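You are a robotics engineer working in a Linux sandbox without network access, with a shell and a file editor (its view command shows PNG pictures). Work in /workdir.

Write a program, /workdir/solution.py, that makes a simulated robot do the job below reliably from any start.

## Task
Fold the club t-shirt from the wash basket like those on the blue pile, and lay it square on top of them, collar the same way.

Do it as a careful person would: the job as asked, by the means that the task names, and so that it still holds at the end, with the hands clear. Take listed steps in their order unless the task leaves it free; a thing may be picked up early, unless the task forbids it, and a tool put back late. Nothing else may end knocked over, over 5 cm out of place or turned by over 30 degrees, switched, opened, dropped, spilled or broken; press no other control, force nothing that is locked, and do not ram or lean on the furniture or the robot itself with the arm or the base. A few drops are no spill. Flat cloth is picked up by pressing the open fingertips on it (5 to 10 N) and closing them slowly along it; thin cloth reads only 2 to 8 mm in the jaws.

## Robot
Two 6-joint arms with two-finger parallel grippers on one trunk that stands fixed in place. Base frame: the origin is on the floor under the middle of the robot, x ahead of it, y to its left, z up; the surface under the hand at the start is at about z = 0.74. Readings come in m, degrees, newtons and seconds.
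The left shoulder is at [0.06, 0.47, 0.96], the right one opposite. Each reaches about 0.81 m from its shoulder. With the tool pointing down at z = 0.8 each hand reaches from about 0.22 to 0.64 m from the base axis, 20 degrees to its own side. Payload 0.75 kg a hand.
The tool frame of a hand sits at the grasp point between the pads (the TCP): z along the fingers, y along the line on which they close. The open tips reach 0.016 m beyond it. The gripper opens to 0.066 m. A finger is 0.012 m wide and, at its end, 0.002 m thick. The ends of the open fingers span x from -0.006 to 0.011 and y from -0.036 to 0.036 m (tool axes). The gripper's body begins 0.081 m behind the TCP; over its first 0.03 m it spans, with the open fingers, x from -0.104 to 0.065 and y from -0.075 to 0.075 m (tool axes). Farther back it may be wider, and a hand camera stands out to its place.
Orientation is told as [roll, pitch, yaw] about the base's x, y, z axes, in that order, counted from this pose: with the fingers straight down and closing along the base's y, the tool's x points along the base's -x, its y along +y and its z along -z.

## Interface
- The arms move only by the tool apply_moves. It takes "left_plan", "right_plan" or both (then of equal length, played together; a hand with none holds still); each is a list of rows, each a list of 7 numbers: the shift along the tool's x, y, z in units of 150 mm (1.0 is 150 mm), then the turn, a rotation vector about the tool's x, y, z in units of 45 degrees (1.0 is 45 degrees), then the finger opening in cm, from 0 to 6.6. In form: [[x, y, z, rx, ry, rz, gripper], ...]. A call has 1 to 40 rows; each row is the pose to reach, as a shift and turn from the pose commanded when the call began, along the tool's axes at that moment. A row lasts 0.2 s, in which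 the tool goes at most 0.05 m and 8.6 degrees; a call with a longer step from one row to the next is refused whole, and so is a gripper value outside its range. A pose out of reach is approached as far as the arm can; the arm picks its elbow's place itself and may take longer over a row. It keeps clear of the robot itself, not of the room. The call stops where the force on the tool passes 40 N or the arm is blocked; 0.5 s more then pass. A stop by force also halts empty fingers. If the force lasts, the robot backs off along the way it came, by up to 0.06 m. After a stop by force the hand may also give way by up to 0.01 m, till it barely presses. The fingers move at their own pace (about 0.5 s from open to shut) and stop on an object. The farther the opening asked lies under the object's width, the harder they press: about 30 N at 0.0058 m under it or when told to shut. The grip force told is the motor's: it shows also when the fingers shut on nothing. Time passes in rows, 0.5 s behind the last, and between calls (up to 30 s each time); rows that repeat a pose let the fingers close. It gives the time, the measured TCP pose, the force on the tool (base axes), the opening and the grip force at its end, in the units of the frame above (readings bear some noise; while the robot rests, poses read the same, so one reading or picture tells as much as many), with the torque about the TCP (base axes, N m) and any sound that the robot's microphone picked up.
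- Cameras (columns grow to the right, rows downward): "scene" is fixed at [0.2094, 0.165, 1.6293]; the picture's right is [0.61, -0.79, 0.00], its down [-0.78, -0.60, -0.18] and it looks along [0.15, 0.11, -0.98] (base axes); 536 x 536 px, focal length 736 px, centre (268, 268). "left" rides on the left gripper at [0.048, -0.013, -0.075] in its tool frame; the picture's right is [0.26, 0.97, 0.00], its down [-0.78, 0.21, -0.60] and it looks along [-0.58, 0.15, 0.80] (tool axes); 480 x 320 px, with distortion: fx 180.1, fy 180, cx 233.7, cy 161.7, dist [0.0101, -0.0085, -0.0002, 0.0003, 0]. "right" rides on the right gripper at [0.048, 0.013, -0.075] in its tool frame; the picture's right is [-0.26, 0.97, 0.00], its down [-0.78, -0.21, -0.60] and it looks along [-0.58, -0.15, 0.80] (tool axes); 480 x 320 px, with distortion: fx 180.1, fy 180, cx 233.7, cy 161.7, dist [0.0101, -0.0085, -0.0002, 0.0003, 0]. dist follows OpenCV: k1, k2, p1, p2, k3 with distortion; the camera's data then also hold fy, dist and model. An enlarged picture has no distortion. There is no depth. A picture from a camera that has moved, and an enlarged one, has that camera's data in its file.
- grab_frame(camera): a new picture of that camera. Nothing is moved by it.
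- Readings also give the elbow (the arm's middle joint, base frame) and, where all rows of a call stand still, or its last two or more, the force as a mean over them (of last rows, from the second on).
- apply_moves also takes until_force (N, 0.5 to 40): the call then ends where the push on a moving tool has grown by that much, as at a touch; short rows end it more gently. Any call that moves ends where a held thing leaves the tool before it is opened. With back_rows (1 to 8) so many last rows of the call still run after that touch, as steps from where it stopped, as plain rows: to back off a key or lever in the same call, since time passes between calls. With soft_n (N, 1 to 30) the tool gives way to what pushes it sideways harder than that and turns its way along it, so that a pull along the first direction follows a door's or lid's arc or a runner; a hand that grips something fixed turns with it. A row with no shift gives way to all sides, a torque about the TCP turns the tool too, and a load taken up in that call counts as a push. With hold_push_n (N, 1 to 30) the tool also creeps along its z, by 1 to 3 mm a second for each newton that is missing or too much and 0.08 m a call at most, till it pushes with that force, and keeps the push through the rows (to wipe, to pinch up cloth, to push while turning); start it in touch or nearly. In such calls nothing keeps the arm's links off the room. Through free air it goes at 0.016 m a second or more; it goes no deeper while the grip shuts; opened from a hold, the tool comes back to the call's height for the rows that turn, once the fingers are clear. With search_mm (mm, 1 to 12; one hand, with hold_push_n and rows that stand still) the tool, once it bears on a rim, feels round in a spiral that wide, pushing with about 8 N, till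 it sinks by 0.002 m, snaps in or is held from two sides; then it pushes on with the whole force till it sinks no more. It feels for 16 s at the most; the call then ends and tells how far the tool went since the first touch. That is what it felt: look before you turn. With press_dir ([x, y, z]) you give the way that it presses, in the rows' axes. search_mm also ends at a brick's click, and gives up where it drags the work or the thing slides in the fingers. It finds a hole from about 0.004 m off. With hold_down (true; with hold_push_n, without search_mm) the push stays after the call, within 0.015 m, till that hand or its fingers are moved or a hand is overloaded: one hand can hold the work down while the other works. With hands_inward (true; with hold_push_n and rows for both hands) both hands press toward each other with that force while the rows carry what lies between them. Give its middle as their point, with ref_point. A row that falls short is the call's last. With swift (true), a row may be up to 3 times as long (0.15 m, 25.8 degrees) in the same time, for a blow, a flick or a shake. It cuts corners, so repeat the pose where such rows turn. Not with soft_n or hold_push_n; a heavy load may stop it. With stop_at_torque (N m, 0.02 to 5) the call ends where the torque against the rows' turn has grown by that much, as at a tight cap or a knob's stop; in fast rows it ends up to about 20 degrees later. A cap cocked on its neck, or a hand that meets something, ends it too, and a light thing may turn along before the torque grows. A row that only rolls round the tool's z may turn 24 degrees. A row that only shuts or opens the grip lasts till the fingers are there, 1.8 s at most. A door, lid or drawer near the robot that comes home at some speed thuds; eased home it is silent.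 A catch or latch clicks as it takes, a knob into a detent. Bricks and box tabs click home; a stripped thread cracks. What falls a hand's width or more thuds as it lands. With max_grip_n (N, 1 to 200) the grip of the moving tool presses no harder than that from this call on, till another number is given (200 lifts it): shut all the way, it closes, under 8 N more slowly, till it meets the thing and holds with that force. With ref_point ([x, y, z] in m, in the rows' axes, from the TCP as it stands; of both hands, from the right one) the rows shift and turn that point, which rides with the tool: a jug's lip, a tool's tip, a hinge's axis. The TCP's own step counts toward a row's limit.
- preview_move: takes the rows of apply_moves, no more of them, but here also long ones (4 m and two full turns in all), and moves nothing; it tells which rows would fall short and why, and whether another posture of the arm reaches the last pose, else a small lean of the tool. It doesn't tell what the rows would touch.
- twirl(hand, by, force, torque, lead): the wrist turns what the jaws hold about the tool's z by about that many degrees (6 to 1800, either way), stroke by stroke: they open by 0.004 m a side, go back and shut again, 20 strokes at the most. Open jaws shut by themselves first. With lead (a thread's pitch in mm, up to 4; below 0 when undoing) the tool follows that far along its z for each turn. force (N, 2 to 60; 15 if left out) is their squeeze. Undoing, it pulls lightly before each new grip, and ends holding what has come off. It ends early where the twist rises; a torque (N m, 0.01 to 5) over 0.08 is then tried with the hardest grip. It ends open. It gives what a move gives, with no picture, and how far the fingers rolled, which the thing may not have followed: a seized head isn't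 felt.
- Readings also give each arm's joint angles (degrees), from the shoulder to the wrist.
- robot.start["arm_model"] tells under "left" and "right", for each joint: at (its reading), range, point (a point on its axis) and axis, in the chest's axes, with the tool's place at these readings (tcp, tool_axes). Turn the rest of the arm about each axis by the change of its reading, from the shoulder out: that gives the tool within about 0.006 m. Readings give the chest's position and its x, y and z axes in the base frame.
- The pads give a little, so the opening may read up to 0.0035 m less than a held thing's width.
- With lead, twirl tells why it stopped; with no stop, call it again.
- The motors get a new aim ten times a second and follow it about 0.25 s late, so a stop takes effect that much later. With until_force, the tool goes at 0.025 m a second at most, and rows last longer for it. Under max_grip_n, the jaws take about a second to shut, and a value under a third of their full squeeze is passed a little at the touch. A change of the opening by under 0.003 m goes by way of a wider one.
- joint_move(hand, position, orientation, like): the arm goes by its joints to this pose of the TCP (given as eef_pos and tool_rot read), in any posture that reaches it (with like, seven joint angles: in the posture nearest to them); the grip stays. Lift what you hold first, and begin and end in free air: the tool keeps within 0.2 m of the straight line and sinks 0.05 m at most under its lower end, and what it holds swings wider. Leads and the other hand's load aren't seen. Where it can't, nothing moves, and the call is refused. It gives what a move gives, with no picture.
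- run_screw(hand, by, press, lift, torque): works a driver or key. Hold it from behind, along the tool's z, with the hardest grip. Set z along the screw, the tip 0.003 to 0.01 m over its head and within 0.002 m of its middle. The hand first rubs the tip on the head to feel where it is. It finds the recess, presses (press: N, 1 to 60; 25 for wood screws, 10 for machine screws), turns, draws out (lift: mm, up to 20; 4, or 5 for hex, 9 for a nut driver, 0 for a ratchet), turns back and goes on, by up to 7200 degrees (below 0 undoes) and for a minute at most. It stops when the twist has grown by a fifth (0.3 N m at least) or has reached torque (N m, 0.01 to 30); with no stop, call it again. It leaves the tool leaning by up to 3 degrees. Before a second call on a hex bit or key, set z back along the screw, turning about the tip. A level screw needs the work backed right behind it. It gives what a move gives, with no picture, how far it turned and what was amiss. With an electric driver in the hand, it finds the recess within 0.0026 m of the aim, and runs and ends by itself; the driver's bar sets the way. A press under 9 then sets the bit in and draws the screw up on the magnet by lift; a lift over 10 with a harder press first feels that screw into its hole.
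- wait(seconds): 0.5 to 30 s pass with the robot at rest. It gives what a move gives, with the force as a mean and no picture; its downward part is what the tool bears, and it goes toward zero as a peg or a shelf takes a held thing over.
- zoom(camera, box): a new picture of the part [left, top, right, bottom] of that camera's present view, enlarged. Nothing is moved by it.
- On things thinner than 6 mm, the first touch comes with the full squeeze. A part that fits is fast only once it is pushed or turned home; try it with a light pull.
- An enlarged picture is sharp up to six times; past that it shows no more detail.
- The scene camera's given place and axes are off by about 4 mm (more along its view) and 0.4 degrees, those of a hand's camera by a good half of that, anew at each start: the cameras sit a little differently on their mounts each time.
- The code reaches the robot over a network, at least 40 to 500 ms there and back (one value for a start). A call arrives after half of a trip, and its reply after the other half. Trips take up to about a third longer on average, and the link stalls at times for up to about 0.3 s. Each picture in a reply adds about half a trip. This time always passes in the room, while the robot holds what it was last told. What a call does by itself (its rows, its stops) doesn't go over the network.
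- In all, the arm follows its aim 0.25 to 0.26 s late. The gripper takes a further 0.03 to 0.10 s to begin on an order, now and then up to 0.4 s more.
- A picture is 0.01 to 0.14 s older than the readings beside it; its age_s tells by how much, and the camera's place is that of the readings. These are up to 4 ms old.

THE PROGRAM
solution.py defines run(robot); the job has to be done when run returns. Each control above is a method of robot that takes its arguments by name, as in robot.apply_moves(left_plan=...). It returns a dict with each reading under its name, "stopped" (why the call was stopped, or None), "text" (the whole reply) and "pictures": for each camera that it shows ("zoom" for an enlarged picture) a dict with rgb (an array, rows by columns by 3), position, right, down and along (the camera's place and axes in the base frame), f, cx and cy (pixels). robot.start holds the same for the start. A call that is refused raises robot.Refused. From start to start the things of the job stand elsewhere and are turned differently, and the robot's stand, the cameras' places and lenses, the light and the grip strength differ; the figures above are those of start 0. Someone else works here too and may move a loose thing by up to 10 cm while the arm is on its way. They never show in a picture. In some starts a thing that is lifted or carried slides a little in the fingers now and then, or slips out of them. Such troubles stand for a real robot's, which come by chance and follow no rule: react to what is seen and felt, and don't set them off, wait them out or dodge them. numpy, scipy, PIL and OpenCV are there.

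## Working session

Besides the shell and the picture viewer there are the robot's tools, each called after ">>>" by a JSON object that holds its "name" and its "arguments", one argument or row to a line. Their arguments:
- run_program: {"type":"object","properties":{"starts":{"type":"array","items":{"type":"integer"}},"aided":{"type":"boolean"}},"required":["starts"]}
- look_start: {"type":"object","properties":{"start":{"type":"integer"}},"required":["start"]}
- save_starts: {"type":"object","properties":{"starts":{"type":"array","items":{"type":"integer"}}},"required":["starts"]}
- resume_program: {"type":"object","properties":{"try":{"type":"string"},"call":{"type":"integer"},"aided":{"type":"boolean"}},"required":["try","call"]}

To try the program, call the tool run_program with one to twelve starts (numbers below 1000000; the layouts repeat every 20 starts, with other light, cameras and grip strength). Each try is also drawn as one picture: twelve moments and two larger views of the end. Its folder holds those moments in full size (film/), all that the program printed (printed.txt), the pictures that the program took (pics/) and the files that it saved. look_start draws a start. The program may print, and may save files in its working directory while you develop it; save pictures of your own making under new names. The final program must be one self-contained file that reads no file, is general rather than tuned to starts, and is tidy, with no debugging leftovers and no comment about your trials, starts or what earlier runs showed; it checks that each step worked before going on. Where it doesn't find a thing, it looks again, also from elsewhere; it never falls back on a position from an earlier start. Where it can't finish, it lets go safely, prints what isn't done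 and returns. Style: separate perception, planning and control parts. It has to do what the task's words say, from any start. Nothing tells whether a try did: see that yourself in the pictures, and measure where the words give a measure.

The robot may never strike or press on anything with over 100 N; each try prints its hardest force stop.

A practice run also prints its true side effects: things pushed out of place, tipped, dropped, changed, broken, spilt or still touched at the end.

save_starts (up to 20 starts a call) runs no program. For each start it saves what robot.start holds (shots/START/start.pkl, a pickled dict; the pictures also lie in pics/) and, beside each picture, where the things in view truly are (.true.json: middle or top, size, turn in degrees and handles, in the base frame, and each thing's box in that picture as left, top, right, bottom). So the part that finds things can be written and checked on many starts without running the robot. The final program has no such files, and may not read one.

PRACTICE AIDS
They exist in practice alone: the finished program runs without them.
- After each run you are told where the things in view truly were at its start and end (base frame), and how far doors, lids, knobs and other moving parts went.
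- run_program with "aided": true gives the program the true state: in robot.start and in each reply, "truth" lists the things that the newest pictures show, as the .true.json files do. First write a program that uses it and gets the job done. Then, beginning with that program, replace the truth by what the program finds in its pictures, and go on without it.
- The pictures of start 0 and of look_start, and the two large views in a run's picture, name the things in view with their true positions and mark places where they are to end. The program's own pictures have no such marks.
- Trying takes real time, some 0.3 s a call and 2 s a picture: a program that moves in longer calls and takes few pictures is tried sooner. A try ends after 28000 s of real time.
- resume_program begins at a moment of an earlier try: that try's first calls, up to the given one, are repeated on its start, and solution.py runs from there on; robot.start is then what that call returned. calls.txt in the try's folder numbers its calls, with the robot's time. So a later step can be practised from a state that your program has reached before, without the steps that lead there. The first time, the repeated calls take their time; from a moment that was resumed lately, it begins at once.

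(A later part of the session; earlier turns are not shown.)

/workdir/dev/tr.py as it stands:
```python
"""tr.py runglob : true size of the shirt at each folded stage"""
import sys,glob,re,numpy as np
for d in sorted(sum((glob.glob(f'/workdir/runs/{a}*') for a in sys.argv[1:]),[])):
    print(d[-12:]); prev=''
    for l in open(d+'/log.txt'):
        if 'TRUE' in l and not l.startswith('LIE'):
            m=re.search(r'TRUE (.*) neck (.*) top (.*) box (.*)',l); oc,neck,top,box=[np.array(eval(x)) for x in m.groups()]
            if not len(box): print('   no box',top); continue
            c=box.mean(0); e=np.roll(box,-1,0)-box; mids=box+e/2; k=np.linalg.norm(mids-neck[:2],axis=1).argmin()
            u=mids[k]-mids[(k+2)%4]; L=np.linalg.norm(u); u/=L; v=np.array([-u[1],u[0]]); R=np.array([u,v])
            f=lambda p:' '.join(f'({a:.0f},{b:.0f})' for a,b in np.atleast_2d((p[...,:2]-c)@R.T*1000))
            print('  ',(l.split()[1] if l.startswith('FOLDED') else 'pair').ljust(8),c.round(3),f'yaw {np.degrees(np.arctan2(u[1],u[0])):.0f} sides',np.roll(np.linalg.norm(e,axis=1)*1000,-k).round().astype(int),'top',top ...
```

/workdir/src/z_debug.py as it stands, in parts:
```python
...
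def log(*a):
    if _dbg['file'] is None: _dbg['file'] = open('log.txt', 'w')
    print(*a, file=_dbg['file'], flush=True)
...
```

```bash
cd /workdir; grep -v '^register' runs/061_start223/log.txt | cut -c1-250; python3 dev/tr.py 061
```

```text
resumed 171.1 171.1 fold_across
STEP fold_across at 171.1
  173.9 l [0.25 0.6  1.07] e[6 0 0] F[1 1 1] tilt 0 gap 36.1 q[-34 -23 111   0  93  -5] t2
  173.9 r [ 0.109 -0.275  1.459] e[ 2  2 -3] F[ 1 -2 -2] tilt 61 gap 66.0 q[ 71 -19  32   4 106 140] t2
FOLDED |strip [ 0.366 -0.214] -100.1|L 0.438 W 0.173 b 0.004 d 0.010|em [ 1 -4] 2 wr 0.0 TRUE [[0.418, -0.008, 0.742], [0.39, 0.0, 0.742], [0.408, -0.347, 0.751], [0.294, -0.307, 0.741]] neck [0.332, -0.412, 0.742] top 0.761 box [[0.414, -0.42], [0.4
NOTE fine
  178.6 l [ 0.333 -0.015  0.874] e[100  88   0] F[ 5  0 -1] tilt 23 gap 50.1 q[ 54  36  76 -24  60  66] t3
  178.6 r [ 0.466 -0.038  0.873] e[  7 -16 -14] F[-1 -1 -1] tilt 4 gap 50.1 q[47 58 33 -4 89 53] t3
TEXT ["left joints allow a turn about the tool's z of: [20.0, -110.0]", "right joints allow a turn about the tool's z of: [120.0, -220.0]", 'stops so far: 1', 'stopped in row 11 (left hand): the arm was blocked; the commanded pose is now the measured
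SETBACK stopped in row 11 (left hand): the arm was blocked; the commanded pose is now the measured one
  179.3 l [0.433 0.074 0.884] e[-12  -6  -5] F[ 1 -2 -2] tilt 23 gap 50.1 q[ 55  35  76 -23  61  66] t1
  180.9 l [0.433 0.074 1.004] e[-12  -6  -6] F[ 0  1 -1] tilt 23 gap 50.1 q[ 55  30  61 -20  80  58] t1
  181.6 r [ 0.473 -0.054  0.87 ] e[-1 -3 -7] F[-2 -2 -1] tilt 4 gap 50.1 q[47 58 32 -4 90 53] t1
  183.3 r [ 0.473 -0.054  0.99 ] e[ -2   1 -12] F[ 0 -1 -2] tilt 9 gap 50.1 q[46 49 29 -3 95 52] t1
STEP fold_across at 183.3
  186.5 l [0.25 0.6  1.07] e[ 3 -1 -2] F[0 1 1] tilt 0 gap 36.1 q[-35 -24 112   1  92  -6] t2
  186.5 r [ 0.109 -0.275  1.459] e[-10 -11   0] F[ 0  0 -2] tilt 61 gap 66.0 q[107 -22  35 -28 107 148] t2
FOLDED |strip [ 0.364 -0.212] -99.7|L 0.439 W 0.174 b 0.005 d 0.010|em [ 1 -4] 1 wr 0.0 TRUE [[0.418, -0.008, 0.742], [0.39, 0.0, 0.742], [0.408, -0.347, 0.751], [0.294, -0.307, 0.741]] neck [0.332, -0.412, 0.742] top 0.761 box [[0.414, -0.42], [0.47
NOTE fine
  191.7 l [ 0.329 -0.013  0.874] e[-19  -6   6] F[-3  2 -1] tilt 24 gap 50.1 q[ 70  36  75 -24  59  69] t3
  191.7 r [ 0.463 -0.036  0.873] e[ 1 -3  2] F[-2 -2  1] tilt 4 gap 50.1 q[48 56 35 -3 87 53] t3
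  192.6 l [ 0.329 -0.013  0.804] e[-15 -10  13] F[0 0 0] tilt 24 gap 50.1 q[ 70  42  78 -27  50  74] t1
  192.6 r [ 0.463 -0.036  0.803] e[ 3  0 10] F[1 0 1] tilt 4 gap 50.1 q[48 59 41 -3 77 53] t1
shift left [ 0.004 -0.002] 0.008
shift right [ 0.002 -0.008] 0.001
  194.0 l [ 0.348 -0.005  0.76 ] e[-13  -9  13] F[ 0 -1  0] tilt 24 gap 50.1 q[ 67  46  78 -29  45  75] t3
  194.0 r [ 0.462 -0.044  0.762] e[0 4 9] F[0 1 1] tilt 4 gap 50.1 q[48 60 46 -3 70 53] t3
  195.0 l [ 0.346 -0.006  0.744] e[ -9 -10  19] F[-2  3 10] tilt 24 gap 50.2 q[ 67  48  78 -30  43  77] t7
  195.0 r [ 0.465 -0.047  0.747] e[-1  7 14] F[-2 -1  6] tilt 4 gap 50.1 q[48 61 47 -3 69 53] t7
  195.7 l [ 0.346 -0.006  0.745] e[ -9 -10  18] F[-1  3  9] tilt 24 gap 50.2 q[ 67  48  78 -31  43  77] t6
  197.9 l [ 0.346 -0.006  0.745] e[ -8 -11  18] F[0 0 6] tilt 24 gap 4.9 q[ 68  48  78 -31  43  77] t19
  197.9 r [ 0.465 -0.047  0.747] e[ 2  6 13] F[-1 -1  8] tilt 4 gap 4.9 q[48 61 47 -3 68 53] t19
  199.3 l [0.337 0.005 0.783] e[-11  -6  -1] F[ 2 -3 -1] tilt 35 gap 4.8 q[ 71  43  88 -48  42  95] t14
  199.3 r [ 0.468 -0.024  0.785] e[-4  1  3] F[-5 -3  0] tilt 10 gap 4.7 q[45 65 34 10 78 53] t14
  200.5 l [0.342 0.034 0.782] e[-11  -6   1] F[ 2 -4 -2] tilt 35 gap 4.8 q[ 70  39  95 -52  38  98] t10
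  200.5 r [0.473 0.005 0.786] e[-4  0  2] F[-5 -4 -1] tilt 13 gap 4.7 q[47 66 34  8 71 56] t10
  203.7 l [0.334 0.046 0.902] e[-11  -1  -2] F[ 1 -1 -1] tilt 35 gap 39.8 q[ 70  23  97 -41  49  83] t19
  203.7 r [0.485 0.013 0.906] e[ -1  -1 -11] F[4 4 0] tilt 18 gap 39.6 q[47 59 27  6 78 59] t19
STEP fold_across at 203.7
  207.6 l [0.25 0.6  1.07] e[ 2 -2  0] F[2 1 1] tilt 0 gap 35.7 q[-35 -24 112   2  93  -7] t4
  207.6 r [ 0.109 -0.275  1.459] e[-11 -13   0] F[ 0  0 -3] tilt 61 gap 65.7 q[122 -22  35 -43 109 151] t4
FOLDED |strip [ 0.376 -0.155] -96.4|L 0.425 W 0.175 b 0.004 d 0.009|em [ 0 -3] 1 wr 0.0 TRUE [[0.422, 0.04, 0.741], [0.386, 0.048, 0.742], [0.429, -0.282, 0.75], [0.313, -0.247, 0.741]] neck [0.356, -0.35, 0.742] top 0.767 box [[0.433, -0.359], [0.48
NOTE fine
  213.8 l [ 0.311 -0.123  0.874] e[-26  -6   5] F[-3  4  0] tilt 24 gap 49.8 q[ 74  53  43 -15  65  39] t4
  213.8 r [ 0.447 -0.138  0.874] e[ 2 -1  5] F[-2 -2  0] tilt 20 gap 49.7 q[35 48 52 13 95 41] t4
  214.7 l [ 0.311 -0.123  0.804] e[-19 -10  12] F[ 0 -2  0] tilt 24 gap 49.8 q[ 73  57  47 -17  56  42] t1
  214.7 r [ 0.447 -0.138  0.804] e[4 0 8] F[0 0 0] tilt 20 gap 49.7 q[35 53 56 13 86 39] t1
shift left [ 0.006 -0.006] 0.012
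shift right [ 0.002 -0.01 ] 0.001
  216.1 l [ 0.335 -0.119  0.761] e[-15  -6   8] F[0 2 0] tilt 24 gap 49.8 q[ 70  63  45 -16  53  40] t3
  216.1 r [ 0.445 -0.148  0.765] e[1 3 8] F[-1  0  1] tilt 20 gap 49.7 q[35 54 60 13 80 37] t3
  217.0 l [ 0.332 -0.123  0.749] e[-9 -6 15] F[-2  4  5] tilt 24 gap 49.8 q[ 70  64  43 -17  53  40] t8
  217.0 r [ 0.447 -0.151  0.751] e[ 0  5 13] F[-2 -1  7] tilt 20 gap 49.7 q[35 56 60 14 80 36] t8
  222.6 l [ 0.332 -0.123  0.749] e[-9 -8 14] F[1 2 4] tilt 24 gap 4.9 q[ 70  65  43 -17  52  41] t64
  222.6 r [ 0.447 -0.151  0.751] e[ 2  5 12] F[-1  0  8] tilt 20 gap 7.2 q[35 56 60 14 79 36] t64
  223.9 l [ 0.314 -0.149  0.836] e[-4  0  6] F[1 4 0] tilt 31 gap 4.8 q[ 75  66  27 -26  68  71] t17
  223.9 r [ 0.446 -0.168  0.828] e[-6  6 -7] F[1 1 0] tilt 20 gap 7.0 q[34 48 63 13 86 36] t17
   W [[0.399, -0.006, 0.742], [0.356, -0.011, 0.741], [0.435, -0.261, 0.749], [0.318, -0.234, 0.741]] [0.366, -0.333, 0.742]
  225.0 l [ 0.312 -0.173  0.889] e[ -7   2 -14] F[ 2  0 -1] tilt 34 gap 4.7 q[ 74  64  26 -20  64  66] t11
  225.0 r [ 0.444 -0.193  0.88 ] e[-6  7 -6] F[2 2 0] tilt 20 gap 6.9 q[32 41 66 12 90 35] t11
   W [[0.393, -0.065, 0.742], [0.353, -0.071, 0.741], [0.433, -0.256, 0.758], [0.328, -0.209, 0.741]] [0.364, -0.327, 0.743]
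  226.4 l [ 0.319 -0.104  0.88 ] e[-5 -3 -6] F[ 4 -5 -1] tilt 35 gap 4.6 q[ 76  57  40 -34  73  76] t14
  226.4 r [ 0.451 -0.123  0.877] e[-4  0  3] F[-5 -2 -1] tilt 20 gap 6.9 q[37 51 46 14 98 42] t14
   W [[0.395, -0.065, 0.742], [0.359, -0.074, 0.741], [0.442, -0.191, 0.76], [0.342, -0.162, 0.741]] [0.371, -0.259, 0.742]
  227.9 l [ 0.327 -0.034  0.871] e[-9 -4 -3] F[ 3 -4 -1] tilt 35 gap 4.6 q[ 74  40  73 -39  58  85] t21
  227.9 r [ 0.459 -0.054  0.871] e[-7  3  3] F[-5 -4  0] tilt 12 gap 6.9 q[43 59 30 12 96 50] t21
   W [[0.4, -0.025, 0.742], [0.366, -0.041, 0.741], [0.453, -0.12, 0.759], [0.354, -0.103, 0.741]] [0.386, -0.193, 0.742]
  229.3 l [0.335 0.035 0.861] e[-8 -4  0] F[ 4 -2 -1] tilt 35 gap 4.6 q[ 70  30  94 -44  48  90] t22
  229.3 r [0.467 0.016 0.865] e[-9  2  2] F[-6 -3  0] tilt 14 gap 6.8 q[48 60 29  9 79 56] t22
   W [[0.411, 0.035, 0.742], [0.377, 0.019, 0.741], [0.464, -0.056, 0.758], [0.365, -0.042, 0.741]] [0.399, -0.13, 0.742]
  230.5 l [0.34  0.08  0.827] e[-7 -6  3] F[ 3 -2 -1] tilt 35 gap 4.6 q[ 67  28 105 -51  40  98] t17
  230.5 r [0.472 0.061 0.832] e[-9  4  4] F[-4 -2  0] tilt 23 gap 6.8 q[51 64 30  6 64 59] t17
   W [[0.419, 0.057, 0.742], [0.386, 0.041, 0.741], [0.477, -0.025, 0.755], [0.377, -0.022, 0.741]] [0.418, -0.104, 0.742]
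  231.6 l [0.343 0.11  0.786] e[-5 -8 14] F[1 0 1] tilt 35 gap 4.6 q[ 65  29 112 -62  34 109] t21
  231.6 r [0.475 0.091 0.791] e[-7  5  6] F[-2 -1  1] tilt 32 gap 6.6 q[53 66 36  5 46 61] t21
   W [[0.423, 0.07, 0.741], [0.392, 0.057, 0.741], [0.484, -0.004, 0.754], [0.382, -0.004, 0.743]] [0.426, -0.084, 0.742]
  232.8 l [0.343 0.11  0.786] e[-4 -8 13] F[3 0 1] tilt 35 gap 4.6 q[ 65  29 112 -62  34 109] t24
  232.8 r [0.475 0.091 0.791] e[-7  6  6] F[-1  0  0] tilt 32 gap 6.6 q[53 66 36  5 46 61] t24
  233.5 l [0.343 0.11  0.785] e[-4 -8 13] F[3 0 1] tilt 35 gap 4.6 q[ 65  29 112 -62  33 110] t18
  233.5 r [0.475 0.091 0.79 ] e[-7  6  7] F[-2  0  1] tilt 32 gap 6.6 q[53 66 36  5 46 61] t18
  235.5 l [0.337 0.141 0.905] e[-9 -1 -2] F[ 1  0 -1] tilt 35 gap 40.6 q[ 64  10 116 -45  43  88] t19
  235.5 r [0.489 0.119 0.91 ] e[ -6  -2 -21] F[ 0  0 -1] tilt 43 gap 39.6 q[54 61 31  1 46 66] t19
STEP fold_across at 235.5
  238.5 l [0.25 0.6  1.07] e[ 1 -4 -4] F[-2 -1 -1] tilt 0 gap 36.5 q[-35 -24 112   2  93  -6] t3
  238.5 r [ 0.109 -0.275  1.459] e[-9 -7 -2] F[ 1  0 -2] tilt 61 gap 65.7 q[100 -21  35 -22 106 147] t3
FOLDED |packet [0.422 0.022] -86.5|L 0.237 W 0.187 b 0.009 d 0.009|em [-3 -7] 4 wr 0.0 TRUE [[0.426, 0.07, 0.741], [0.394, 0.058, 0.741], [0.485, -0.006, 0.754], [0.383, -0.003, 0.743]] neck [0.425, -0.084, 0.742] top 0.79 box [[0.341, -0.084], [0.51
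NOTE fine
  243.1 r [0.419 0.084 0.877] e[-3 -1  2] F[-2 -3 -1] tilt 28 gap 65.7 q[ 53  54  42  15  60 144] t3
  244.1 r [0.419 0.084 0.807] e[0 1 8] F[2 0 2] tilt 28 gap 65.7 q[ 53  58  46  18  51 141] t1
  245.0 r [0.419 0.083 0.778] e[0 1 8] F[1 1 0] tilt 28 gap 65.7 q[ 53  61  47  19  48 139] t2
  245.8 r [0.419 0.083 0.766] e[-1  2  8] F[0 0 1] tilt 28 gap 65.7 q[ 53  62  48  19  47 139] t5
  246.5 r [0.419 0.083 0.763] e[-1  1  6] F[ 0 -1  1] tilt 28 gap 65.7 q[ 53  62  48  19  47 139] t6
  247.3 r [0.419 0.083 0.761] e[-1  1  7] F[-1 -2  2] tilt 28 gap 65.7 q[ 53  62  48  19  47 138] t7
  248.0 r [0.419 0.083 0.758] e[-1  1  7] F[-1 -3  2] tilt 28 gap 65.7 q[ 53  63  48  19  46 138] t7
  248.8 r [0.419 0.083 0.755] e[-1  1  8] F[-2 -3  4] tilt 28 gap 65.7 q[ 53  63  47  19  46 138] t8
  253.5 r [ 0.298 -0.503  0.754] e[22 10  9] F[ 3  7 29] tilt 0 gap 65.1 q[ -6  14 143   4  20  -2] t44
  254.9 r [ 0.276 -0.512  0.864] e[-3  4 -6] F[ 0  0 -2] tilt 0 gap 65.7 q[-11 -11 145   2  47  -5] t14
STEP return_basket at 254.9
END 254.9 the shirt is not folded on the pile
061_start223
   |strip   [ 0.367 -0.201] yaw -99 sides [164 419 149 415] top 0.761 neck (214,-0) H (-198,19) (-202,-10) S (138,64) (117,-55)
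   |strip   [ 0.367 -0.201] yaw -99 sides [164 419 149 415] top 0.761 neck (214,-0) H (-198,19) (-202,-10) S (138,64) (117,-55)
   |strip   [ 0.38  -0.146] yaw -97 sides [160 408 164 404] top 0.767 neck (206,2) H (-190,17) (-193,-19) S (129,66) (109,-54)
   |packet  [0.419 0.026] yaw -86 sides [169 205 169 210] top 0.79 neck (110,-1) H (-43,10) (-33,-23) S (36,64) (27,-38)
```

```bash
cd /workdir; cat > dev/gaps.py <<'E'
import glob,re,sys
for d in sorted(sum((glob.glob(f'/workdir/runs/{a}*') for a in sys.argv[1:]),[])):
    step=None; out=[]; prev={}
    for l in open(d+'/log.txt'):
        if l.startswith('STEP'): step=l.split()[1]; 
        if l.startswith('LIE'): step=l.split()[1]
        m=re.match(r'  ([\d.]+) ([lr]) .*F\[(.*?)\] tilt (\d+) gap ([\d.]+)',l)
        if m:
            h,g=m[2],float(m[5])
            if g<12 and prev.get(h,50)>20 and step in ('halve','fold_across','FOLD'): out.append(f"{step[0]}{h}{g:.1f}(F{m[3].split()[2]},t{m[4]})")
            prev[h]=g
    print(d[-12:],' '.join(out))
E
python3 dev/gaps.py 048 049 054 056 057; grep -h gap runs/035*/log.txt | cut -c1-100 | sed -n 5,12p; grep -B6 -A1 'TEXT' runs/057_start220/log.txt | cut -c1-330
```

```text
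048_start140 Fr4.2(F8,t0) Fl4.6(F8,t0) hl4.9(F6,t36) hr4.9(F10,t20)
048_start142 Fr3.6(F8,t0) Fl4.1(F8,t8) hl4.9(F5,t38) hr4.9(F10,t20)
048_start143 Fr3.8(F5,t0) Fl4.9(F8,t0) hl6.3(F7,t30) hr6.7(F9,t20)
048_start144 Fr3.2(F12,t0) Fl3.0(F6,t0) hl5.1(F6,t28) hr6.2(F5,t20)
048_start148 Fr4.0(F7,t0) Fl4.4(F6,t0) hl6.6(F6,t34) hr7.3(F7,t20)
048_start150 Fr3.4(F8,t0) Fl3.9(F6,t0) hl7.3(F8,t28) hr6.8(F3,t20)
049_start162 
049_start163 Fr4.5(F8,t0) Fl2.9(F5,t0) hl6.7(F8,t32) hr7.0(F9,t20)
049_start164 Fr3.2(F7,t0) Fl4.1(F10,t0) hl6.3(F7,t36) hr6.6(F6,t20)
049_start166 Fr4.0(F7,t0) Fl4.4(F7,t0) hl2.8(F6,t32) hr6.8(F8,t20)
049_start168 Fr4.1(F6,t0) Fl3.7(F8,t0) hl6.1(F6,t34) hr7.1(F8,t20)
049_start170 Fr3.5(F10,t0) Fl2.2(F8,t0) hl3.5(F7,t30) hr7.8(F4,t20)
054_start180 
054_start181 Fr3.7(F7,t0) Fl4.4(F8,t0) hl4.1(F7,t38) hr6.2(F5,t20)
054_start182 Fr4.3(F8,t0) Fl4.6(F5,t12) hl5.0(F5,t42) hr3.8(F11,t20)
054_start183 
054_start185 Fr3.9(F9,t0) Fl4.1(F5,t0) hl5.2(F6,t40) hr4.1(F7,t20)
054_start186 Fr3.4(F4,t0) Fl3.5(F7,t0) hl4.6(F5,t32) hr7.0(F9,t20)
056_start202 Fr3.0(F7,t0) Fl4.1(F4,t6) fl6.7(F6,t24) fr5.2(F8,t18) fl7.0(F8,t24) fr3.3(F5,t16)
056_start203 Fr4.0(F6,t0) Fl3.7(F8,t0) Fr3.4(F7,t0) Fl2.8(F5,t4) fl4.0(F8,t22) fr7.7(F7,t18) fl4.0(F4,t24) fr4.3(F6,t16)
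056_start204 Fr3.8(F5,t0) Fl3.2(F5,t0) fl5.2(F8,t24) fr4.9(F8,t10) fl3.8(F6,t24) fr6.7(F6,t8)
056_start207 
056_start208 Fr3.5(F10,t0) Fl3.5(F6,t0) fl5.4(F7,t24) fr3.8(F8,t18) fl6.4(F6,t24) fr5.4(F8,t14)
056_start210 
057_start220 Fr3.9(F7,t0) Fl4.2(F7,t0) fl7.0(F7,t24) fr4.8(F8,t14) fl6.7(F8,t24) fr5.3(F5,t16)
057_start222 Fr3.2(F6,t0) Fl3.8(F9,t6) fl7.0(F8,t22) fr6.4(F9,t20) fl7.2(F8,t24) fr7.5(F8,t18)
057_start223 Fr3.2(F7,t0) Fl3.8(F8,t0) fl4.2(F8,t24) fr6.4(F10,t18) fl6.1(F5,t24) fr6.6(F7,t14)
057_start227 Fr3.7(F8,t0) Fl4.1(F7,t6) fl4.8(F6,t24) fr6.5(F6,t16) fl5.1(F5,t24) fr4.8(F8,t14)
057_start229 Fr4.2(F6,t0) Fl4.5(F7,t0)
057_start238 Fr3.3(F8,t0) Fl3.6(F7,t8) fl4.5(F5,t24) fr6.6(F6,t20) fl4.2(F7,t24) fr6.9(F7,t16)
200.9 l [ 0.354 -0.122  0.761] e[-14  -7   3] F[-2  3  8] tilt 38 gap 50.2 t8 
200.9 r [ 0.486 -0.166  0.759] e[ 2 -5  1] F[-2 -2  6] tilt 20 gap 50.5 t8 
206.7 l [ 0.354 -0.122  0.761] e[-9 -7  2] F[-1  2  8] tilt 38 gap 7.0 t41 
206.7 r [ 0.486 -0.166  0.759] e[ 3 -3  1] F[-1 -1  5] tilt 20 gap 7.1 t41 
209.2 l [ 0.331 -0.164  0.958] e[ -9   0 -36] F[ 0  0 -1] tilt 37 gap 6.6 t19 
209.2 r [ 0.477 -0.208  0.941] e[ -6   0 -20] F[0 0 1] tilt 20 gap 6.8 t19 
212.4 l [ 0.369 -0.039  0.907] e[ -8  -2 -23] F[ 1 -4 -2] tilt 35 gap 6.6 t15 
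212.4 r [ 0.515 -0.084  0.892] e[-2 -3 -7] F[1 0 1] tilt 11 gap 6.8 t15 
register [-0.  -3.2  0.4] own [ 3.2 -0.4 -0. ] {'near': (121, 0.0, 0.001), 'left': (31, -0.0, 0.001), 'far': (76, -0.0, 0.001)} [-0.002 -0.001  0.002]
basket 0.68 Place(xy=array([ 0.694, -0.649]), yaw=-2)
STEP spread at 42.4
  45.1 r [ 0.316 -0.511  1.466] e[8 0 2] F[-1  2 -3] tilt 65 gap 65.5 q[-10  -8  22   1 102 162] t1
register [-0.1 -3.2  0.4] own [ 3.2 -0.4 -0.1] {'near': (121, 0.0, 0.001), 'left': (32, -0.0, 0.001), 'far': (82, -0.0, 0.002)} [-0.002 -0.001  0.004]
  49.3 r [ 0.718 -0.657  0.94 ] e[-100   74  308] F[0 0 1] tilt 45 gap 59.6 q[-13  32  15   5  88  67] t1
TEXT ['right hand out of reach, approached as far as the arm can: row 6 (row 6: the arm is stretched; short by 0.008 m and 2.0 degrees)', "right joints allow a turn about the tool's z of: [100.0, -240.0]"]
SETBACK a pose was out of reach
--
  188.0 r [ 0.458 -0.3    0.756] e[  9 -14   2] F[-1 -2  8] tilt 0 gap 3.6 q[ 22  35 100  -2  43 -80] t18
  188.0 l [0.396 0.026 0.761] e[ 0  2 -2] F[-2  2  7] tilt 0 gap 3.4 q[ 53  56  58   0  67 -23] t18
  191.4 l [0.55 0.09 1.12] e[ -4  -2 -18] F[-4  3 -1] tilt 35 gap 3.4 q[ 37  37  32   5  78 -34] t31
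  191.4 r [ 0.662 -0.257  1.19 ] e[-5  0 -5] F[-4 -1 -2] tilt 51 gap 3.4 q[ 18  32  32   5  66 -84] t31
  195.8 l [0.264 0.09  0.77 ] e[ 2  0 -2] F[ 0 -1  0] tilt 15 gap 3.1 q[ 58  29 111  18  29 -50] t39
  195.8 r [ 0.244 -0.28   0.77 ] e[ 15 -10  -2] F[1 1 0] tilt 14 gap 3.1 q[ 35  12 147  42  14 -93] t39
TEXT ["right hand out of reach, approached as far as the arm can: row 18 (row 18: the arm would meet the robot's body; short by 0.006 m and 1.0 degrees)", "left joints allow a turn about the tool's z of: [120.0, -220.0]", "right joints allow a turn about the tool's z of: [150.0, -10.0]"]
  198.0 l [0.266 0.12  0.888] e[ -5   4 -11] F[ 0 -1 -1] tilt 15 gap 49.8 q[ 55  12 113  13  46 -47] t17
--
  201.1 l [0.25 0.6  1.07] e[-2 -2 -6] F[ 1 -1 -1] tilt 0 gap 35.8 q[-34 -24 113   0  92  -5] t3
  201.1 r [ 0.109 -0.275  1.459] e[-1 -3 -4] F[ 0 -1 -3] tilt 61 gap 66.1 q[ 79 -20  34  -3 106 142] t3
register [ 4.6 -0.1 -0.3] own [4.2 0.6 1.8] {'near': (185, 0.002, 0.003), 'left': (115, -0.0, 0.001), 'far': (79, -0.0, 0.001)} [-0.004  0.001  0.002]
LIE SIDE+1 sc 1.08=0.95-0.00 sp 0.00 yaw -85 up 1 A 0.123|co 1.0 sh 0.9/1.0 sl 0.0/1.0|fl 0.0/0.9 he 0.7/1.0 TRUE [[0.488, 0.115, 0.746], [0.275, 0.091, 0.742], [0.318, -0.259, 0.745], [0.612, -0.202, 0.747]] neck [0.384, -0.321, 0.742] top 0.763 box [[0.229, -0.293], [0.605, -0.211], [0.496, 0.109], [0.256, 0.1]]
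  207.4 r [ 0.484 -0.263  0.867] e[-4  6 -3] F[ 0 -1  0] tilt 1 gap 36.1 q[ 27  30  85  -1  66 -66] t3
  207.4 l [0.468 0.093 0.867] e[ -7   2 -11] F[0 0 0] tilt 1 gap 35.8 q[ 43  47  55   0  79 -45] t3
TEXT ["left joints allow a turn about the tool's z of: [130.0, -220.0]", "right joints allow a turn about the tool's z of: [240.0, -110.0]", 'stops so far: 1', 'stopped in row 11 (right hand): the arm was blocked; the commanded pose is now the measured one']
SETBACK stopped in row 11 (right hand): the arm was blocked; the commanded pose is now the measured one
--
  216.1 l [0.25 0.6  1.07] e[-1  1 -4] F[2 1 2] tilt 0 gap 35.8 q[-36 -24 113   2  92  -6] t3
  216.1 r [ 0.109 -0.275  1.459] e[-7  1 -3] F[-2  0 -2] tilt 61 gap 66.1 q[100 -21  36 -23 105 147] t3
register [ 4.1  0.1 -0.2] own [3.8 0.3 1.7] {'near': (193, 0.002, 0.004), 'left': (125, 0.0, 0.001), 'far': (102, -0.0, 0.001)} [-0.004  0.     0.002]
LIE SIDE+1 sc 1.08=0.95-0.00 sp 0.00 yaw -85 up 1 A 0.123|co 0.9 sh 0.9/1.0 sl 0.0/1.0|fl 0.0/0.9 he 0.7/1.0 TRUE [[0.488, 0.115, 0.746], [0.275, 0.091, 0.742], [0.318, -0.259, 0.745], [0.612, -0.202, 0.747]] neck [0.384, -0.321, 0.742] top 0.763 box [[0.229, -0.293], [0.605, -0.211], [0.496, 0.109], [0.256, 0.1]]
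  222.7 r [ 0.484 -0.268  0.867] e[1 8 6] F[ 0  0 -1] tilt 1 gap 36.1 q[ 26  29  85   0  65 -66] t3
  222.7 l [0.468 0.088 0.867] e[-1  2  0] F[ 0  0 -1] tilt 0 gap 35.8 q[ 43  48  52   0  80 -44] t3
TEXT ["left joints allow a turn about the tool's z of: [130.0, -220.0]", "right joints allow a turn about the tool's z of: [240.0, -110.0]", 'stops so far: 2', 'stopped in row 11 (right hand): the arm was blocked; the commanded pose is now the measured one']
SETBACK stopped in row 11 (right hand): the arm was blocked; the commanded pose is now the measured one
--
STEP spread at 228.3
  231.5 l [0.25 0.6  1.07] e[ 0  1 -7] F[1 1 1] tilt 0 gap 35.8 q[-36 -24 113   2  92  -7] t3
  231.5 r [ 0.109 -0.275  1.459] e[-8 -3  0] F[-1  0 -4] tilt 61 gap 66.1 q[104 -20  33 -26 107 147] t3
register [4.1 0.  0. ] own [3.8 0.3 1.5] {'near': (199, 0.002, 0.003), 'left': (124, -0.0, 0.001), 'far': (101, -0.0, 0.001)} [-0.003  0.001  0.002]
LIE DRAG sc 1.08=0.95-0.00 sp 0.00 yaw -85 up 1 A 0.122|co 0.9 sh 0.9/1.0 sl 0.0/1.0|fl 0.0/0.9 he 0.7/1.0 TRUE [[0.488, 0.115, 0.746], [0.275, 0.091, 0.742], [0.318, -0.259, 0.745], [0.612, -0.202, 0.747]] neck [0.384, -0.321, 0.742] top 0.763 box [[0.229, -0.293], [0.605, -0.211], [0.496, 0.109], [0.256, 0.1]]
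  238.3 r [0.468 0.087 0.867] e[-6  2  3] F[0 1 0] tilt 38 gap 36.1 q[55 52 51 -6 39  6] t4
TEXT ["right joints allow a turn about the tool's z of: [170.0, -180.0]", 'stops so far: 3', 'stopped in row 9 (right hand): the arm was blocked; the commanded pose is now the measured one']
SETBACK stopped in row 9 (right hand): the arm was blocked; the commanded pose is now the measured one
```

```bash
cd /workdir && sed -n '/def staging_place/,/def shove_path/p;/def stack_grips/,$p' data/src_052/c_planning.py; sed -n '/def push/,$p' data/src_052/d_control.py; sed -n '/def stage_packet/,/def return_basket/p' data/src_052/e_job.py; grep -A70 -m1 'STEP fetch_pile' runs/052*/log.txt | grep -v '^register' | cut -c1-150 | head -90
```

```text
    def staging_place(self, pile, packet):
        """Where the folded shirt waits for the pile: in line with it, beyond its collar."""
        return self.meeting.shifted((pile.long + packet.long) / 2 + 0.045)

    def push_path(self, pile, goal):
        """The hand that pushes the pile next, its poses at the pile's side, and where the pile gets to."""
        start = pile.place
        way = 1 if goal.xy[1] > start.xy[1] else -1
        hand = 'left' if way < 0 and start.xy[1] > self.PILE_HANDOVER_Y + 0.04 else 'right'
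        if (self.PILE_HANDOVER_Y - start.xy[1]) * way > 0.04:
            goal = Place(np.array([goal.xy[0] if way > 0 else start.xy[0], self.PILE_HANDOVER_Y]), goal.yaw)
        travel = goal.xy - start.xy
        places = [Place(start.xy + share * travel, start.yaw + share * (goal.yaw - start.yaw))
                  for share in np.linspace(0, 1, 2 + int(length(travel) / 0.12))]
        poses = []
        for place in [start.shifted(0, -0.022 * way)] + places + [goal.shifted(0, -0.025 * way)]:
            xy = place.to_table([0.004, -way * (pile.wide / 2 + 0.014)])
            axes = getattr(self, hand).level(at(xy, 0.02), place.yaw + 90 * way, 15, 0 if way > 0 else 26)
            poses.append(Pose(at(xy, tip_drop(axes, OPEN) + 0.009), axes, OPEN))
        return hand, poses, goal

    def shove_path(self, places):
    def stack_grips(self, packet):
        """The two corners of the folded edge."""
        corners = [packet.cloth.tip(unit([-1, side]) @ packet.place.axes) for side in (1, -1)]
        sides = [packet.place.to_own(corner)[1] for corner in corners]
        points = packet.place.to_table([[0.024 - packet.long / 2, y - 0.022 * np.sign(y)] for y in sides])
        return tuple(Grip(xy, packet.place.yaw - 65 * side, 3.8, 30, 30) for xy, side in zip(points, (1, -1)))

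    def stack_path(self, packet, pile, held):
        """Draw the folded shirt by those corners over the pile's collar and down on its other end."""
        paths = []
        for kinematics, grip, pose in zip((self.left, self.right), self.stack_grips(packet), held):
            x, y = packet.place.to_own(grip.xy)
            x, y = x - 0.004, y + 0.003 * np.sign(y)
            start = pile.place.to_own(grip.xy)[0]
            stops = [(start - 0.012, 0.088, 1), (pile.long / 2 - 0.03, 0.092, 1),
                     (x + 0.03, 0.088, 1), (x, 0.08, 0.5), (x, 0.07, 0.25)]
            axes = turn(UP, pile.place.yaw - packet.place.yaw) @ pose.axes
            paths.append([])
            for along, height, rising in stops:
                xy = pile.place.to_table([along, y]) + pose.p[:2] - grip.xy
                paths[-1].append(Pose(at(xy, height + rising * kinematics.sag(xy)), axes))
        return list(zip(*paths))
    def push(self, arm, path):
        """Set the open hand down at the head of the path and run it along just over the table."""
        def aim(pose, above=0.0):
            return pose._replace(p=pose.p + above * UP - np.clip(arm.lag[2], -0.03, 0.004) * UP)

        self.hover({arm: path[0]}, 0.07)
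        free = arm.force[2]
        self.move({arm: [aim(path[0], 0.024)]}, 0.02)
        if arm.force[2] - free > 7:
            raise Setback('the fingers came down on something')
        for pose in path:
            self.move({arm: [aim(pose)]}, 0.025)
        self.move({arm: [arm.raised(0.13)]})

    def shove(self, path):
        """Press the open right hand on a thing at the head of the path and slide it along."""
        arm = self.right
        self.hover({arm: path[0]}, 0.05)
        self.press({arm: path[0].p + 0.006 * UP})
        offset = arm.told.p - path[0].p
        self.move({arm: [pose._replace(p=pose.p + offset) for pose in path[1:]]}, 0.03)
        self.move({arm: [arm.raised(0.11)]})
    def stage_packet(self):
        packet = self.see_packet()
        if packet.emblem is None:
            return self.spread
        goal = self.plan.staging_place(self.pile, packet)
        turning = np.array([0.47, -0.08])
        self.shove([packet.place, Place(turning, (packet.place.yaw + goal.yaw) / 2),
                    Place(turning + [0.04, 0], goal.yaw), goal], 0.03)
        return self.fetch_pile

    def push_pile(self, goal):
        hand, path, place = self.plan.push_path(self.pile, goal)
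        self.hands.push(getattr(self.hands, hand), path)
        self.pile.place = place

    def fetch_pile(self):
        self.pile = self.see_pile()
        if abs(self.pile.place.xy[1] - self.plan.meeting.xy[1]) < 0.03:
            return self.stack
        self.push_pile(self.plan.meeting)
        return self.fetch_pile

    def stack(self):
        hands = self.hands
        packet = self.see_packet()
        hands.pinch(dict(zip(hands.arms, self.plan.stack_grips(packet))), packet.cloth)
        path = self.plan.stack_path(packet, self.pile, [Pose(arm.p, arm.told.axes) for arm in hands.arms])
        hands.lay(path, 0.03, 3.5, 0.01, -0.03 * self.pile.place.axes[0])
        return self.return_pile

    def return_pile(self):
        self.pile.place = self.see_pile(STACK).place
        if abs(self.pile.place.xy[1] - self.pile_home.xy[1]) < 0.025:
            return self.return_basket
        self.push_pile(self.pile_home)
        return self.return_pile

    def return_basket(self):
STEP fetch_pile at 175.9
  179.1 r [ 0.301 -0.564  1.466] e[ 8  0 -2] F[1 0 2] tilt 65 gap 66.0 q[-21 -13  31   0  97 163] t3
FOLDED |pile [ 0.385 -0.777] 1.1|L 0.223 W 0.179 b 0.005 d 0.011|em [0.    0.001] 
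  183.9 r [ 0.391 -0.902  0.905] e[ 6  3 -2] F[1 0 1] tilt 0 gap 66.0 q[ -52   44   53    0   84 -142] t3
  184.9 r [ 0.391 -0.902  0.835] e[ 5  3 -4] F[1 0 0] tilt 0 gap 66.0 q[ -52   47   60    0   73 -143] t1
  186.1 r [ 0.391 -0.902  0.793] e[ 4  3 -3] F[0 1 1] tilt 0 gap 66.0 q[ -52   51   62    0   68 -143] t1
  187.0 r [ 0.391 -0.902  0.768] e[ 4  4 -4] F[0 0 0] tilt 0 gap 66.0 q[ -52   53   63    0   65 -143] t1
  187.8 r [ 0.391 -0.88   0.769] e[-2 -4 -9] F[ 3 -7  2] tilt 0 gap 65.8 q[ -52   50   69    0   62 -142] t1
  189.4 r [ 0.383 -0.775  0.774] e[  0   3 -12] F[ 2 -3 -1] tilt 0 gap 66.0 q[ -43   37   96    0   49 -135] t2
  191.1 r [ 0.376 -0.669  0.777] e[ 0  2 -9] F[ 1 -2 -1] tilt 0 gap 66.0 q[ -32   27  114    0   40 -123] t2
  192.7 r [ 0.369 -0.564  0.774] e[ 0  0 -7] F[ 2  0 -1] tilt 0 gap 66.0 q[ -17   21  126    0   34 -108] t2
  194.3 r [ 0.361 -0.459  0.772] e[ 0 -1 -5] F[ 3 -1 -1] tilt 0 gap 66.0 q[  2  19 130   0  32 -88] t2
  195.9 r [ 0.354 -0.353  0.77 ] e[-3 -3 -2] F[-1 -2  2] tilt 0 gap 66.0 q[ 21  20 128   0  33 -69] t2
  197.0 r [ 0.354 -0.378  0.767] e[ 1  1 -2] F[ 0  0 -1] tilt 0 gap 66.0 q[ 18  20 129   0  32 -73] t1
  198.4 r [ 0.354 -0.378  0.897] e[ -4   1 -11] F[ 1  0 -1] tilt 0 gap 66.0 q[ 18   1 124   0  57 -73] t2
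STEP fetch_pile at 198.4
  201.5 r [ 0.109 -0.275  1.459] e[ 4  4 -4] F[ 0  0 -2] tilt 61 gap 66.0 q[ 70 -18  32   5 106 140] t2
FOLDED |pile [ 0.385 -0.267] -4.8|L 0.219 W 0.179 b 0.007 d 0.011|em [0.004 0.005] 
  205.0 r [ 0.378 -0.392  0.905] e[2 3 1] F[-1  0  0] tilt 0 gap 66.0 q[ 14   2 118   0  60 -71] t2
  206.1 r [ 0.378 -0.392  0.835] e[1 2 2] F[0 0 1] tilt 0 gap 66.0 q[ 14  11 123   0  46 -71] t1
  207.3 r [ 0.378 -0.392  0.787] e[2 2 1] F[0 0 1] tilt 0 gap 66.0 q[ 14  18 125   0  37 -71] t1
  208.1 r [ 0.378 -0.392  0.764] e[2 2 2] F[0 0 0] tilt 0 gap 66.0 q[ 14  22 125   0  33 -71] t1
  209.0 r [ 0.38  -0.37   0.763] e[-4 -2 -2] F[-2 -1  1] tilt 0 gap 66.0 q[ 17  23 124   0  34 -68] t1
  210.6 r [ 0.367 -0.252  0.767] e[-1 -6 -2] F[-3 -2  3] tilt 0 gap 66.0 q[ 35  27 114   0  40 -52] t4
  212.2 r [ 0.354 -0.133  0.767] e[ 1 -8 -3] F[-2 -2  3] tilt 0 gap 66.0 q[ 48  36  96   0  48 -41] t12
  213.3 r [ 0.354 -0.158  0.768] e[ -3  -2 -11] F[ 1  2 -1] tilt 0 gap 66.0 q[ 47  35 100   0  47 -43] t4
  214.7 r [ 0.354 -0.158  0.898] e[ -5  -3 -16] F[-1 -1 -1] tilt 0 gap 66.0 q[ 47  21  96   0  65 -43] t1
STEP fetch_pile at 214.7
  217.6 r [ 0.109 -0.275  1.459] e[ 2  1 -3] F[ 0  0 -3] tilt 61 gap 66.0 q[ 71 -19  32   5 107 140] t2
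  219.2 r [ 0.209 -0.258  1.466] e[ 1  2 -4] F[ 0 -1 -3] tilt 65 gap 66.0 q[ 54 -13  32   2  98 162] t1
  220.9 r [ 0.309 -0.4    1.466] e[ 4  0 -3] F[ 0  0 -2] tilt 65 gap 66.0 q[ 15 -14  32   1  97 163] t1
  222.3 r [ 0.304 -0.556  1.466] e[ 5  2 -2] F[ 0  0 -2] tilt 65 gap 66.0 q[-18 -12  30   0  99 163] t1
  224.5 r [ 0.216 -0.263  1.466] e[ 5  2 -2] F[ 0  0 -3] tilt 65 gap 66.0 q[ 51 -12  30   2  98 162] t1
SETBACK the pile is not in sight
STEP fetch_pile at 224.5
  226.1 r [ 0.109 -0.275  1.459] e[ 3  3 -2] F[-1  1 -2] tilt 61 gap 66.0 q[ 69 -18  31   7 107 141] t1
  227.7 r [ 0.209 -0.258  1.466] e[ 2  2 -4] F[ 1 -1 -3] tilt 65 gap 66.0 q[ 54 -13  31   1  98 162] t1
  229.3 r [ 0.309 -0.4    1.466] e[ 3  2 -2] F[-2  0 -4] tilt 65 gap 66.0 q[ 16 -13  31   0  98 163] t1
  230.7 r [ 0.304 -0.556  1.466] e[ 3  1 -3] F[1 0 0] tilt 65 gap 66.0 q[-19 -14  32   0  97 163] t1
  232.8 r [ 0.216 -0.263  1.466] e[ 1  2 -3] F[-1  1 -1] tilt 65 gap 66.0 q[ 52 -14  33   1  97 162] t1
SETBACK the pile is not in sight
STEP fetch_pile at 232.8
  234.5 r [ 0.109 -0.275  1.459] e[ 2  0 -1] F[ 1 -1 -4] tilt 61 gap 66.0 q[ 71 -18  31   5 107 141] t1
  236.1 r [ 0.209 -0.258  1.466] e[ 1  1 -4] F[ 0 -1 -3] tilt 65 gap 66.0 q[ 54 -13  31   1  98 162] t1
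  237.6 r [ 0.309 -0.4    1.466] e[ 3  4 -3] F[ 0 -1 -1] tilt 65 gap 66.0 q[ 16 -13  32   0  98 163] t1
  239.3 r [ 0.304 -0.556  1.466] e[ 6  0 -4] F[-1  1  0] tilt 65 gap 66.0 q[-19 -13  32   0  97 163] t1
  241.2 r [ 0.216 -0.263  1.466] e[ 5  1 -2] F[-1 -1 -4] tilt 65 gap 66.0 q[ 51 -13  31   2  98 162] t1
SETBACK the pile is not in sight
STEP fetch_pile at 241.2
  242.8 r [ 0.109 -0.275  1.459] e[ 5  4 -1] F[-1  0 -1] tilt 61 gap 66.0 q[ 70 -18  30   6 107 141] t1
  244.4 r [ 0.209 -0.258  1.466] e[ 0  1 -1] F[0 0 0] tilt 65 gap 66.0 q[ 54 -14  32   1  97 162] t1
  246.0 r [ 0.309 -0.4    1.466] e[ 3  3 -2] F[-1  0 -1] tilt 65 gap 66.0 q[ 15 -14  32   1  97 163] t1
```

```bash
cd /workdir && cat dev/mock2.py; sed -n '/^class Edge/,/self.emblem_area/p' src/b_perception.py
```

```text
"""Offline dry run of solution.py with a scripted cloth and a flat renderer: mock2.py layout..."""
import sys, os, pickle, json, runpy, glob, traceback
sys.path.insert(0, '/workdir/dev')
from kin import *
S = runpy.run_path('/workdir/solution.py'); Place = S['Place']; A = np.array
TABS={0:(.23,.39),1:(.18,.34),2:(.23,.09),3:(.18,.14),4:(.18,.19),5:(.18,.24),6:(.23,.14),7:(.23,.09),8:(.18,.34),9:(.18,.24),10:(.23,.29),11:(.18,.14),12:(.23,.09),13:(.23,.14),14:(.18,.19),15:(.23,.09),16:(.18,.34),17:(.18,.34),18:(.23,.09),19:(.23,.29)}
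class Mock:
    class Refused(Exception): pass
    def __init__(s, n):
        s.start = pickle.load(open(f'/workdir/shots/{n}/start.pkl', 'rb')); s.near, s.end = TABS[n]
        b = [t for t in json.load(open(f'/workdir/shots/{n}/pics/000_scene.true.json'))['things'] if 'wash' in t['name']][0]
        s.basket = Place(A(b['centre'][:2]), b['yaw'] + 90); s.home = s.basket
        s.c = {h: [A(s.start[h + '_eef_pos']) + [0, 0, .006], TOOL_DOWN.copy(), 6.6] for h in ('left', 'right')}; s.t = 0; s.k = 0; s.onb = {}
        dy = min(s.end - .03, .12) - .06; sh = S['SHIRT_CORNERS']; fo = S['folded_outline']
        s.pile = Place(A([s.near + .203 + .1, s.end - .98]), 1); s.bad = int(os.environ.get('BAD', 0))
        s.states = [None, (A([(0.4,-.05),(.28,-.1),(.33,-.25),(.39,-.33),(.55,-.27)]), Place(A([0,dy]),0), 0), (A([(.35,.02),(.33,-.2),(.4,-.46),(.52,-.43),(.46,-.2)]), Place(A([0,dy]),0), 0),
            (A([p for p in sh if p[0] > -.2 or p[1] > 0]), Place(A([.583, -.307+dy]), -21), 1), (sh, Place(A([.56, -.396+dy]), -69), 1),
            (fo(.435, .18).points, Place(A([.348, -.41]), -100), 1), (fo(.35, .18).points, Place(A([.37, -.3]), -99), 1), (fo(.235, .185).points, Place(A([.424, -.13]), -95), 1), (fo(.232, .185).points, s.pile.shifted(0, .04 * s.bad), 1)]
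    def reply(s):
        r = dict(s.start); r['clock'] = s.t; r['text'] = ''
        for h, (p, R, g) in s.c.items():
            r[h + '_eef_pos'] = p; r[h + '_tool_rot'] = to_rpy(R); r[h + '_finger_gap'] = max(g / 100, 0.007); r[h + '_ft_force'] = [0, 0, max(0, 2200 * (.759 + .012 * (s.k == 7) + .054 * (s.k == 8) - p[2]))]
        return r
    def apply_moves(s, left_plan=None, right_plan=None, swift=False, **kw):
        adv = False
        for h, pl in (('left', left_plan), ('right', right_plan)):
            if pl is None: continue
            assert len(pl) <= 40
            p0, R0, g = s.c[h]; a = A([[0] * 7] + pl); k = 3 if swift else 1
            assert np.linalg.norm(np.diff(a[:, :3], axis=0), axis=1).max() * .15 <= .05 * k, 'step'
            rs = Rot.from_rotvec(a[:, 3:6] * 45, degrees=True)
            assert np.degrees((rs[:-1].inv() * rs[1:]).magnitude()).max() <= 8.6 * k, 'turn'
            for i in range(1, len(a)):
                p, R, g = s.c[h]; q, Q, o = p0 + R0 @ a[i, :3] * .15, R0 @ rs[i].as_matrix(), a[i, 6]; assert 0 <= o <= 6.6
                assert margin(ik(h, q, Q)) > 0, ('reach', h, q)
                d = np.degrees(np.arctan2(Q[1, 1], Q[0, 1]) - np.arctan2(R[1, 1], R[0, 1]))
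                carry = lambda P: Place(Place(q[:2], d).to_table(P.xy - p[:2]), S['wrap'](P.yaw + d))
                if g > 0 and o == 0: s.onb[h] = p[2] > .77 and np.linalg.norm(s.basket.to_table([-.115, 0]) - q[:2]) < .03
                if g == 0 and s.onb.get(h): s.basket = carry(s.basket)
                if g == 0 and o > 0 and not s.onb.get(h): adv = True
                if g == o == 6.6 and p[2] < .78:
                    own = s.states[7][1].to_own(p[:2])
                    if s.k == 7 and -.23 < own[0] < 0 and abs(own[1]) < .09: s.states[7] = (s.states[7][0], carry(s.states[7][1]), 1)
                s.c[h] = [q, Q, o]
            n = len(pl)
        s.k += adv
        if s.k == 9: s.k = 1; s.states[1] = (.1 * A([S['heading'](a) for a in range(0, 360, 60)]), Place(A([.36, max(s.end - .73, -.5)]), 0), 0); s.states[7] = (s.states[7][0], Place(A([.424, -.13]), -95), 1); s.states[8] = (s.states[8][0], s.pile, 1)
        s.t += .2 * n + .7
        return s.reply()
    def render(s, c, W, H):
        u, v = np.meshgrid(np.arange(W) + .5, np.arange(H) + .5)
        d = (u - c['cx'])[..., None] / c['f'] * c['right'] + (v - c['cy'])[..., None] / c['f'] * c['down'] + c['along']
        im = np.zeros((H, W, 3), np.uint8); im[:] = 50
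        def paint(poly, h, col, w=0):
            xy = c['position'][:2] + d[..., :2] * ((.74 + h - c['position'][2]) / np.minimum(d[..., 2:], -1e-3))
            m = np.zeros((2200, 1200), np.uint8); P = np.int32((A(poly) + [0, 1.4]) * 1000)
            cv2.polylines(m, [P], True, 255, w) if w else cv2.fillPoly(m, [P], 255)
            im[cv2.remap(m, np.float32(((xy + [0, 1.4]) * 1000).clip(-9e3, 9e3)), None, 0) > 0] = col
        paint([(s.near, s.end), (s.near + .6, s.end), (s.near + .6, s.end - 1.2), (s.near, s.end - 1.2)], 0, (205, 195, 165))
        paint(s.basket.to_table(S['basket_rim']()), .06, (160, 150, 130)); paint(s.basket.to_table(S['basket_rim']()), .06, (235, 225, 200), 9)
        circ = A([S['heading'](a) for a in range(0, 360, 20)])
        def shirt(poly, P, logo, h):
            paint(P.to_table(poly), 0.003, (60, 90, 125)); paint(P.to_table(poly), h, (60, 90, 125))
            if logo: paint(P.to_table(S['EMBLEM'] + .036 * circ), h, (220, 210, 180)); paint(P.to_table(S['EMBLEM'] + [.014, .05] * circ), h, (200, 50, 45))
        shirt(S['folded_outline'](.229, .189).points, s.pile, 1, .04)
        shirt(*(s.states[s.k] or (.08 * circ, s.basket, 0)), (.06, .02, .02, .005, .005, .012, .012, .02, .06)[s.k])
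        return dict(c, rgb=cv2.GaussianBlur(im, (0, 0), .8))
    def cam(s, camera):
        if camera == 'scene': return {k: v for k, v in s.start['pictures']['scene'].items()}, 536, 536
        p, R, g = s.c[camera]; y = 1 if camera == 'right' else -1
        return dict(position=p + R @ [.048, .013 * y, -.075], right=R @ [-.256 * y, .967, 0], down=R @ [-.776, -.206 * y, -.596], along=R @ [-.576, -.153 * y, .803], f=180, cx=233.7, cy=161.7), 480, 320
    def grab_frame(s, camera): return dict(s.reply(), pictures={camera: s.render(*s.cam(camera))})
    def zoom(s, camera, box):
        c, W, H = s.cam(camera); assert 0 <= box[0] < box[2] <= W and 0 <= box[1] < box[3] <= H; k = W / (box[2] - box[0])
        return dict(s.reply(), pictures={'zoom': s.render(dict(c, f=c['f'] * k, cx=(c['cx'] - box[0]) * k, cy=(c['cy'] - box[1]) * k), W, H)})
    def wait(s, **k): return s.reply()
for n in sys.argv[1:]:
    d = f'/tmp/mock{n}'; os.makedirs(d, exist_ok=True); os.chdir(d); [os.remove(f) for f in glob.glob('*')]
    m = Mock(int(n))
    try: runpy.run_path('/workdir/solution.py')['run'](m); print(n, 'state', m.k, 'time', round(m.t), 'basket', (m.basket.xy - m.home.xy).round(3))
    except Exception: print(n, traceback.format_exc()[-900:])
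class Edge:
    """The seen edge of a piece of cloth, onto which outlines can be fitted."""

    def __init__(self, points, normals):
        self.points, self.normals = points, normals
        self._tree = cKDTree(np.hstack([points, 0.02 * normals]))

    def gaps(self, outline):
        """How far each point of the outline is from a like-facing bit of edge, and from which."""
        return self._tree.query(np.hstack([outline.points, 0.02 * outline.normals]))

    def agreement(self, outline, tolerance=0.01):
        return np.exp(-0.5 * (self.gaps(outline)[0] / tolerance) ** 2)

    def snap(self, outline, place, reaches=(0.025, 0.02, 0.015, 0.012, 0.012, 0.012)):
        """The place near the given one at which the outline lies best on the edge."""
        for reach in reaches:
            placed = outline.placed(place)
            gaps, nearest = self.gaps(placed)
            weight = 1 / (1 + (gaps / reach) ** 2) ** 2
            points, normals = placed.points, self.normals[nearest]
            pivot = weight @ points / weight.sum()
            swing = np.sum((points - pivot) * normals[:, ::-1] * [1, -1], 1)
            design = np.column_stack([normals, swing / 0.1])
            errors = np.sum((self.points[nearest] - points) * normals, 1)
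            step = np.linalg.solve(design.T * weight @ design + 0.2 * np.eye(3),
                                   design.T * weight @ errors)
            motion = Place(pivot + step[:2], np.degrees(step[2] / 0.1))
            place = Place(motion.to_table(place.xy - pivot), wrap(place.yaw + motion.yaw))
        return place

    def candidates(self, outline, count=30):
        """Places at which much of the outline runs along the edge."""
        ballot, found = Patch.around(self.points.mean(0), 0.5, 0.01), []
        size = len(ballot.xy)
        for yaw in range(-180, 180, 5):
            turned = outline.placed(Place(np.zeros(2), yaw))
            own, seen = np.nonzero(turned.normals @ self.normals.T > 0.95)
            origins = self.points[seen] - turned.points[own]
            cells = np.round((origins - ballot.low) / ballot.cell).astype(int)
            cells = cells[((cells >= 0) & (cells < size)).all(1)]
            votes = np.bincount(cells @ [size, 1], minlength=size * size).reshape(size, size)
            votes = ballot.blur(votes, 0.011)
            for _ in range(2):
                i, j = np.unravel_index(votes.argmax(), votes.shape)
                found.append((votes[i, j], Place(ballot.xy[i, j], yaw)))
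                votes[max(i - 4, 0):i + 5, max(j - 4, 0):j + 5] = 0
        found.sort(key=lambda entry: -entry[0])
        return [self.snap(outline, place) for _, place in found[:count]]


class Cloth:
    """One piece of cloth as it lies on the table."""

    def __init__(self, cover, mask):
        self.cover, patch = cover, cover.patch
        self.cells = patch.xy[mask]
        self.centre = self.cells.mean(0)
        self.area = len(self.cells) * patch.cell ** 2
        print_cells = patch.xy[cover.red & mask]
        self.emblem_area = len(print_cells) * patch.cell ** 2
```

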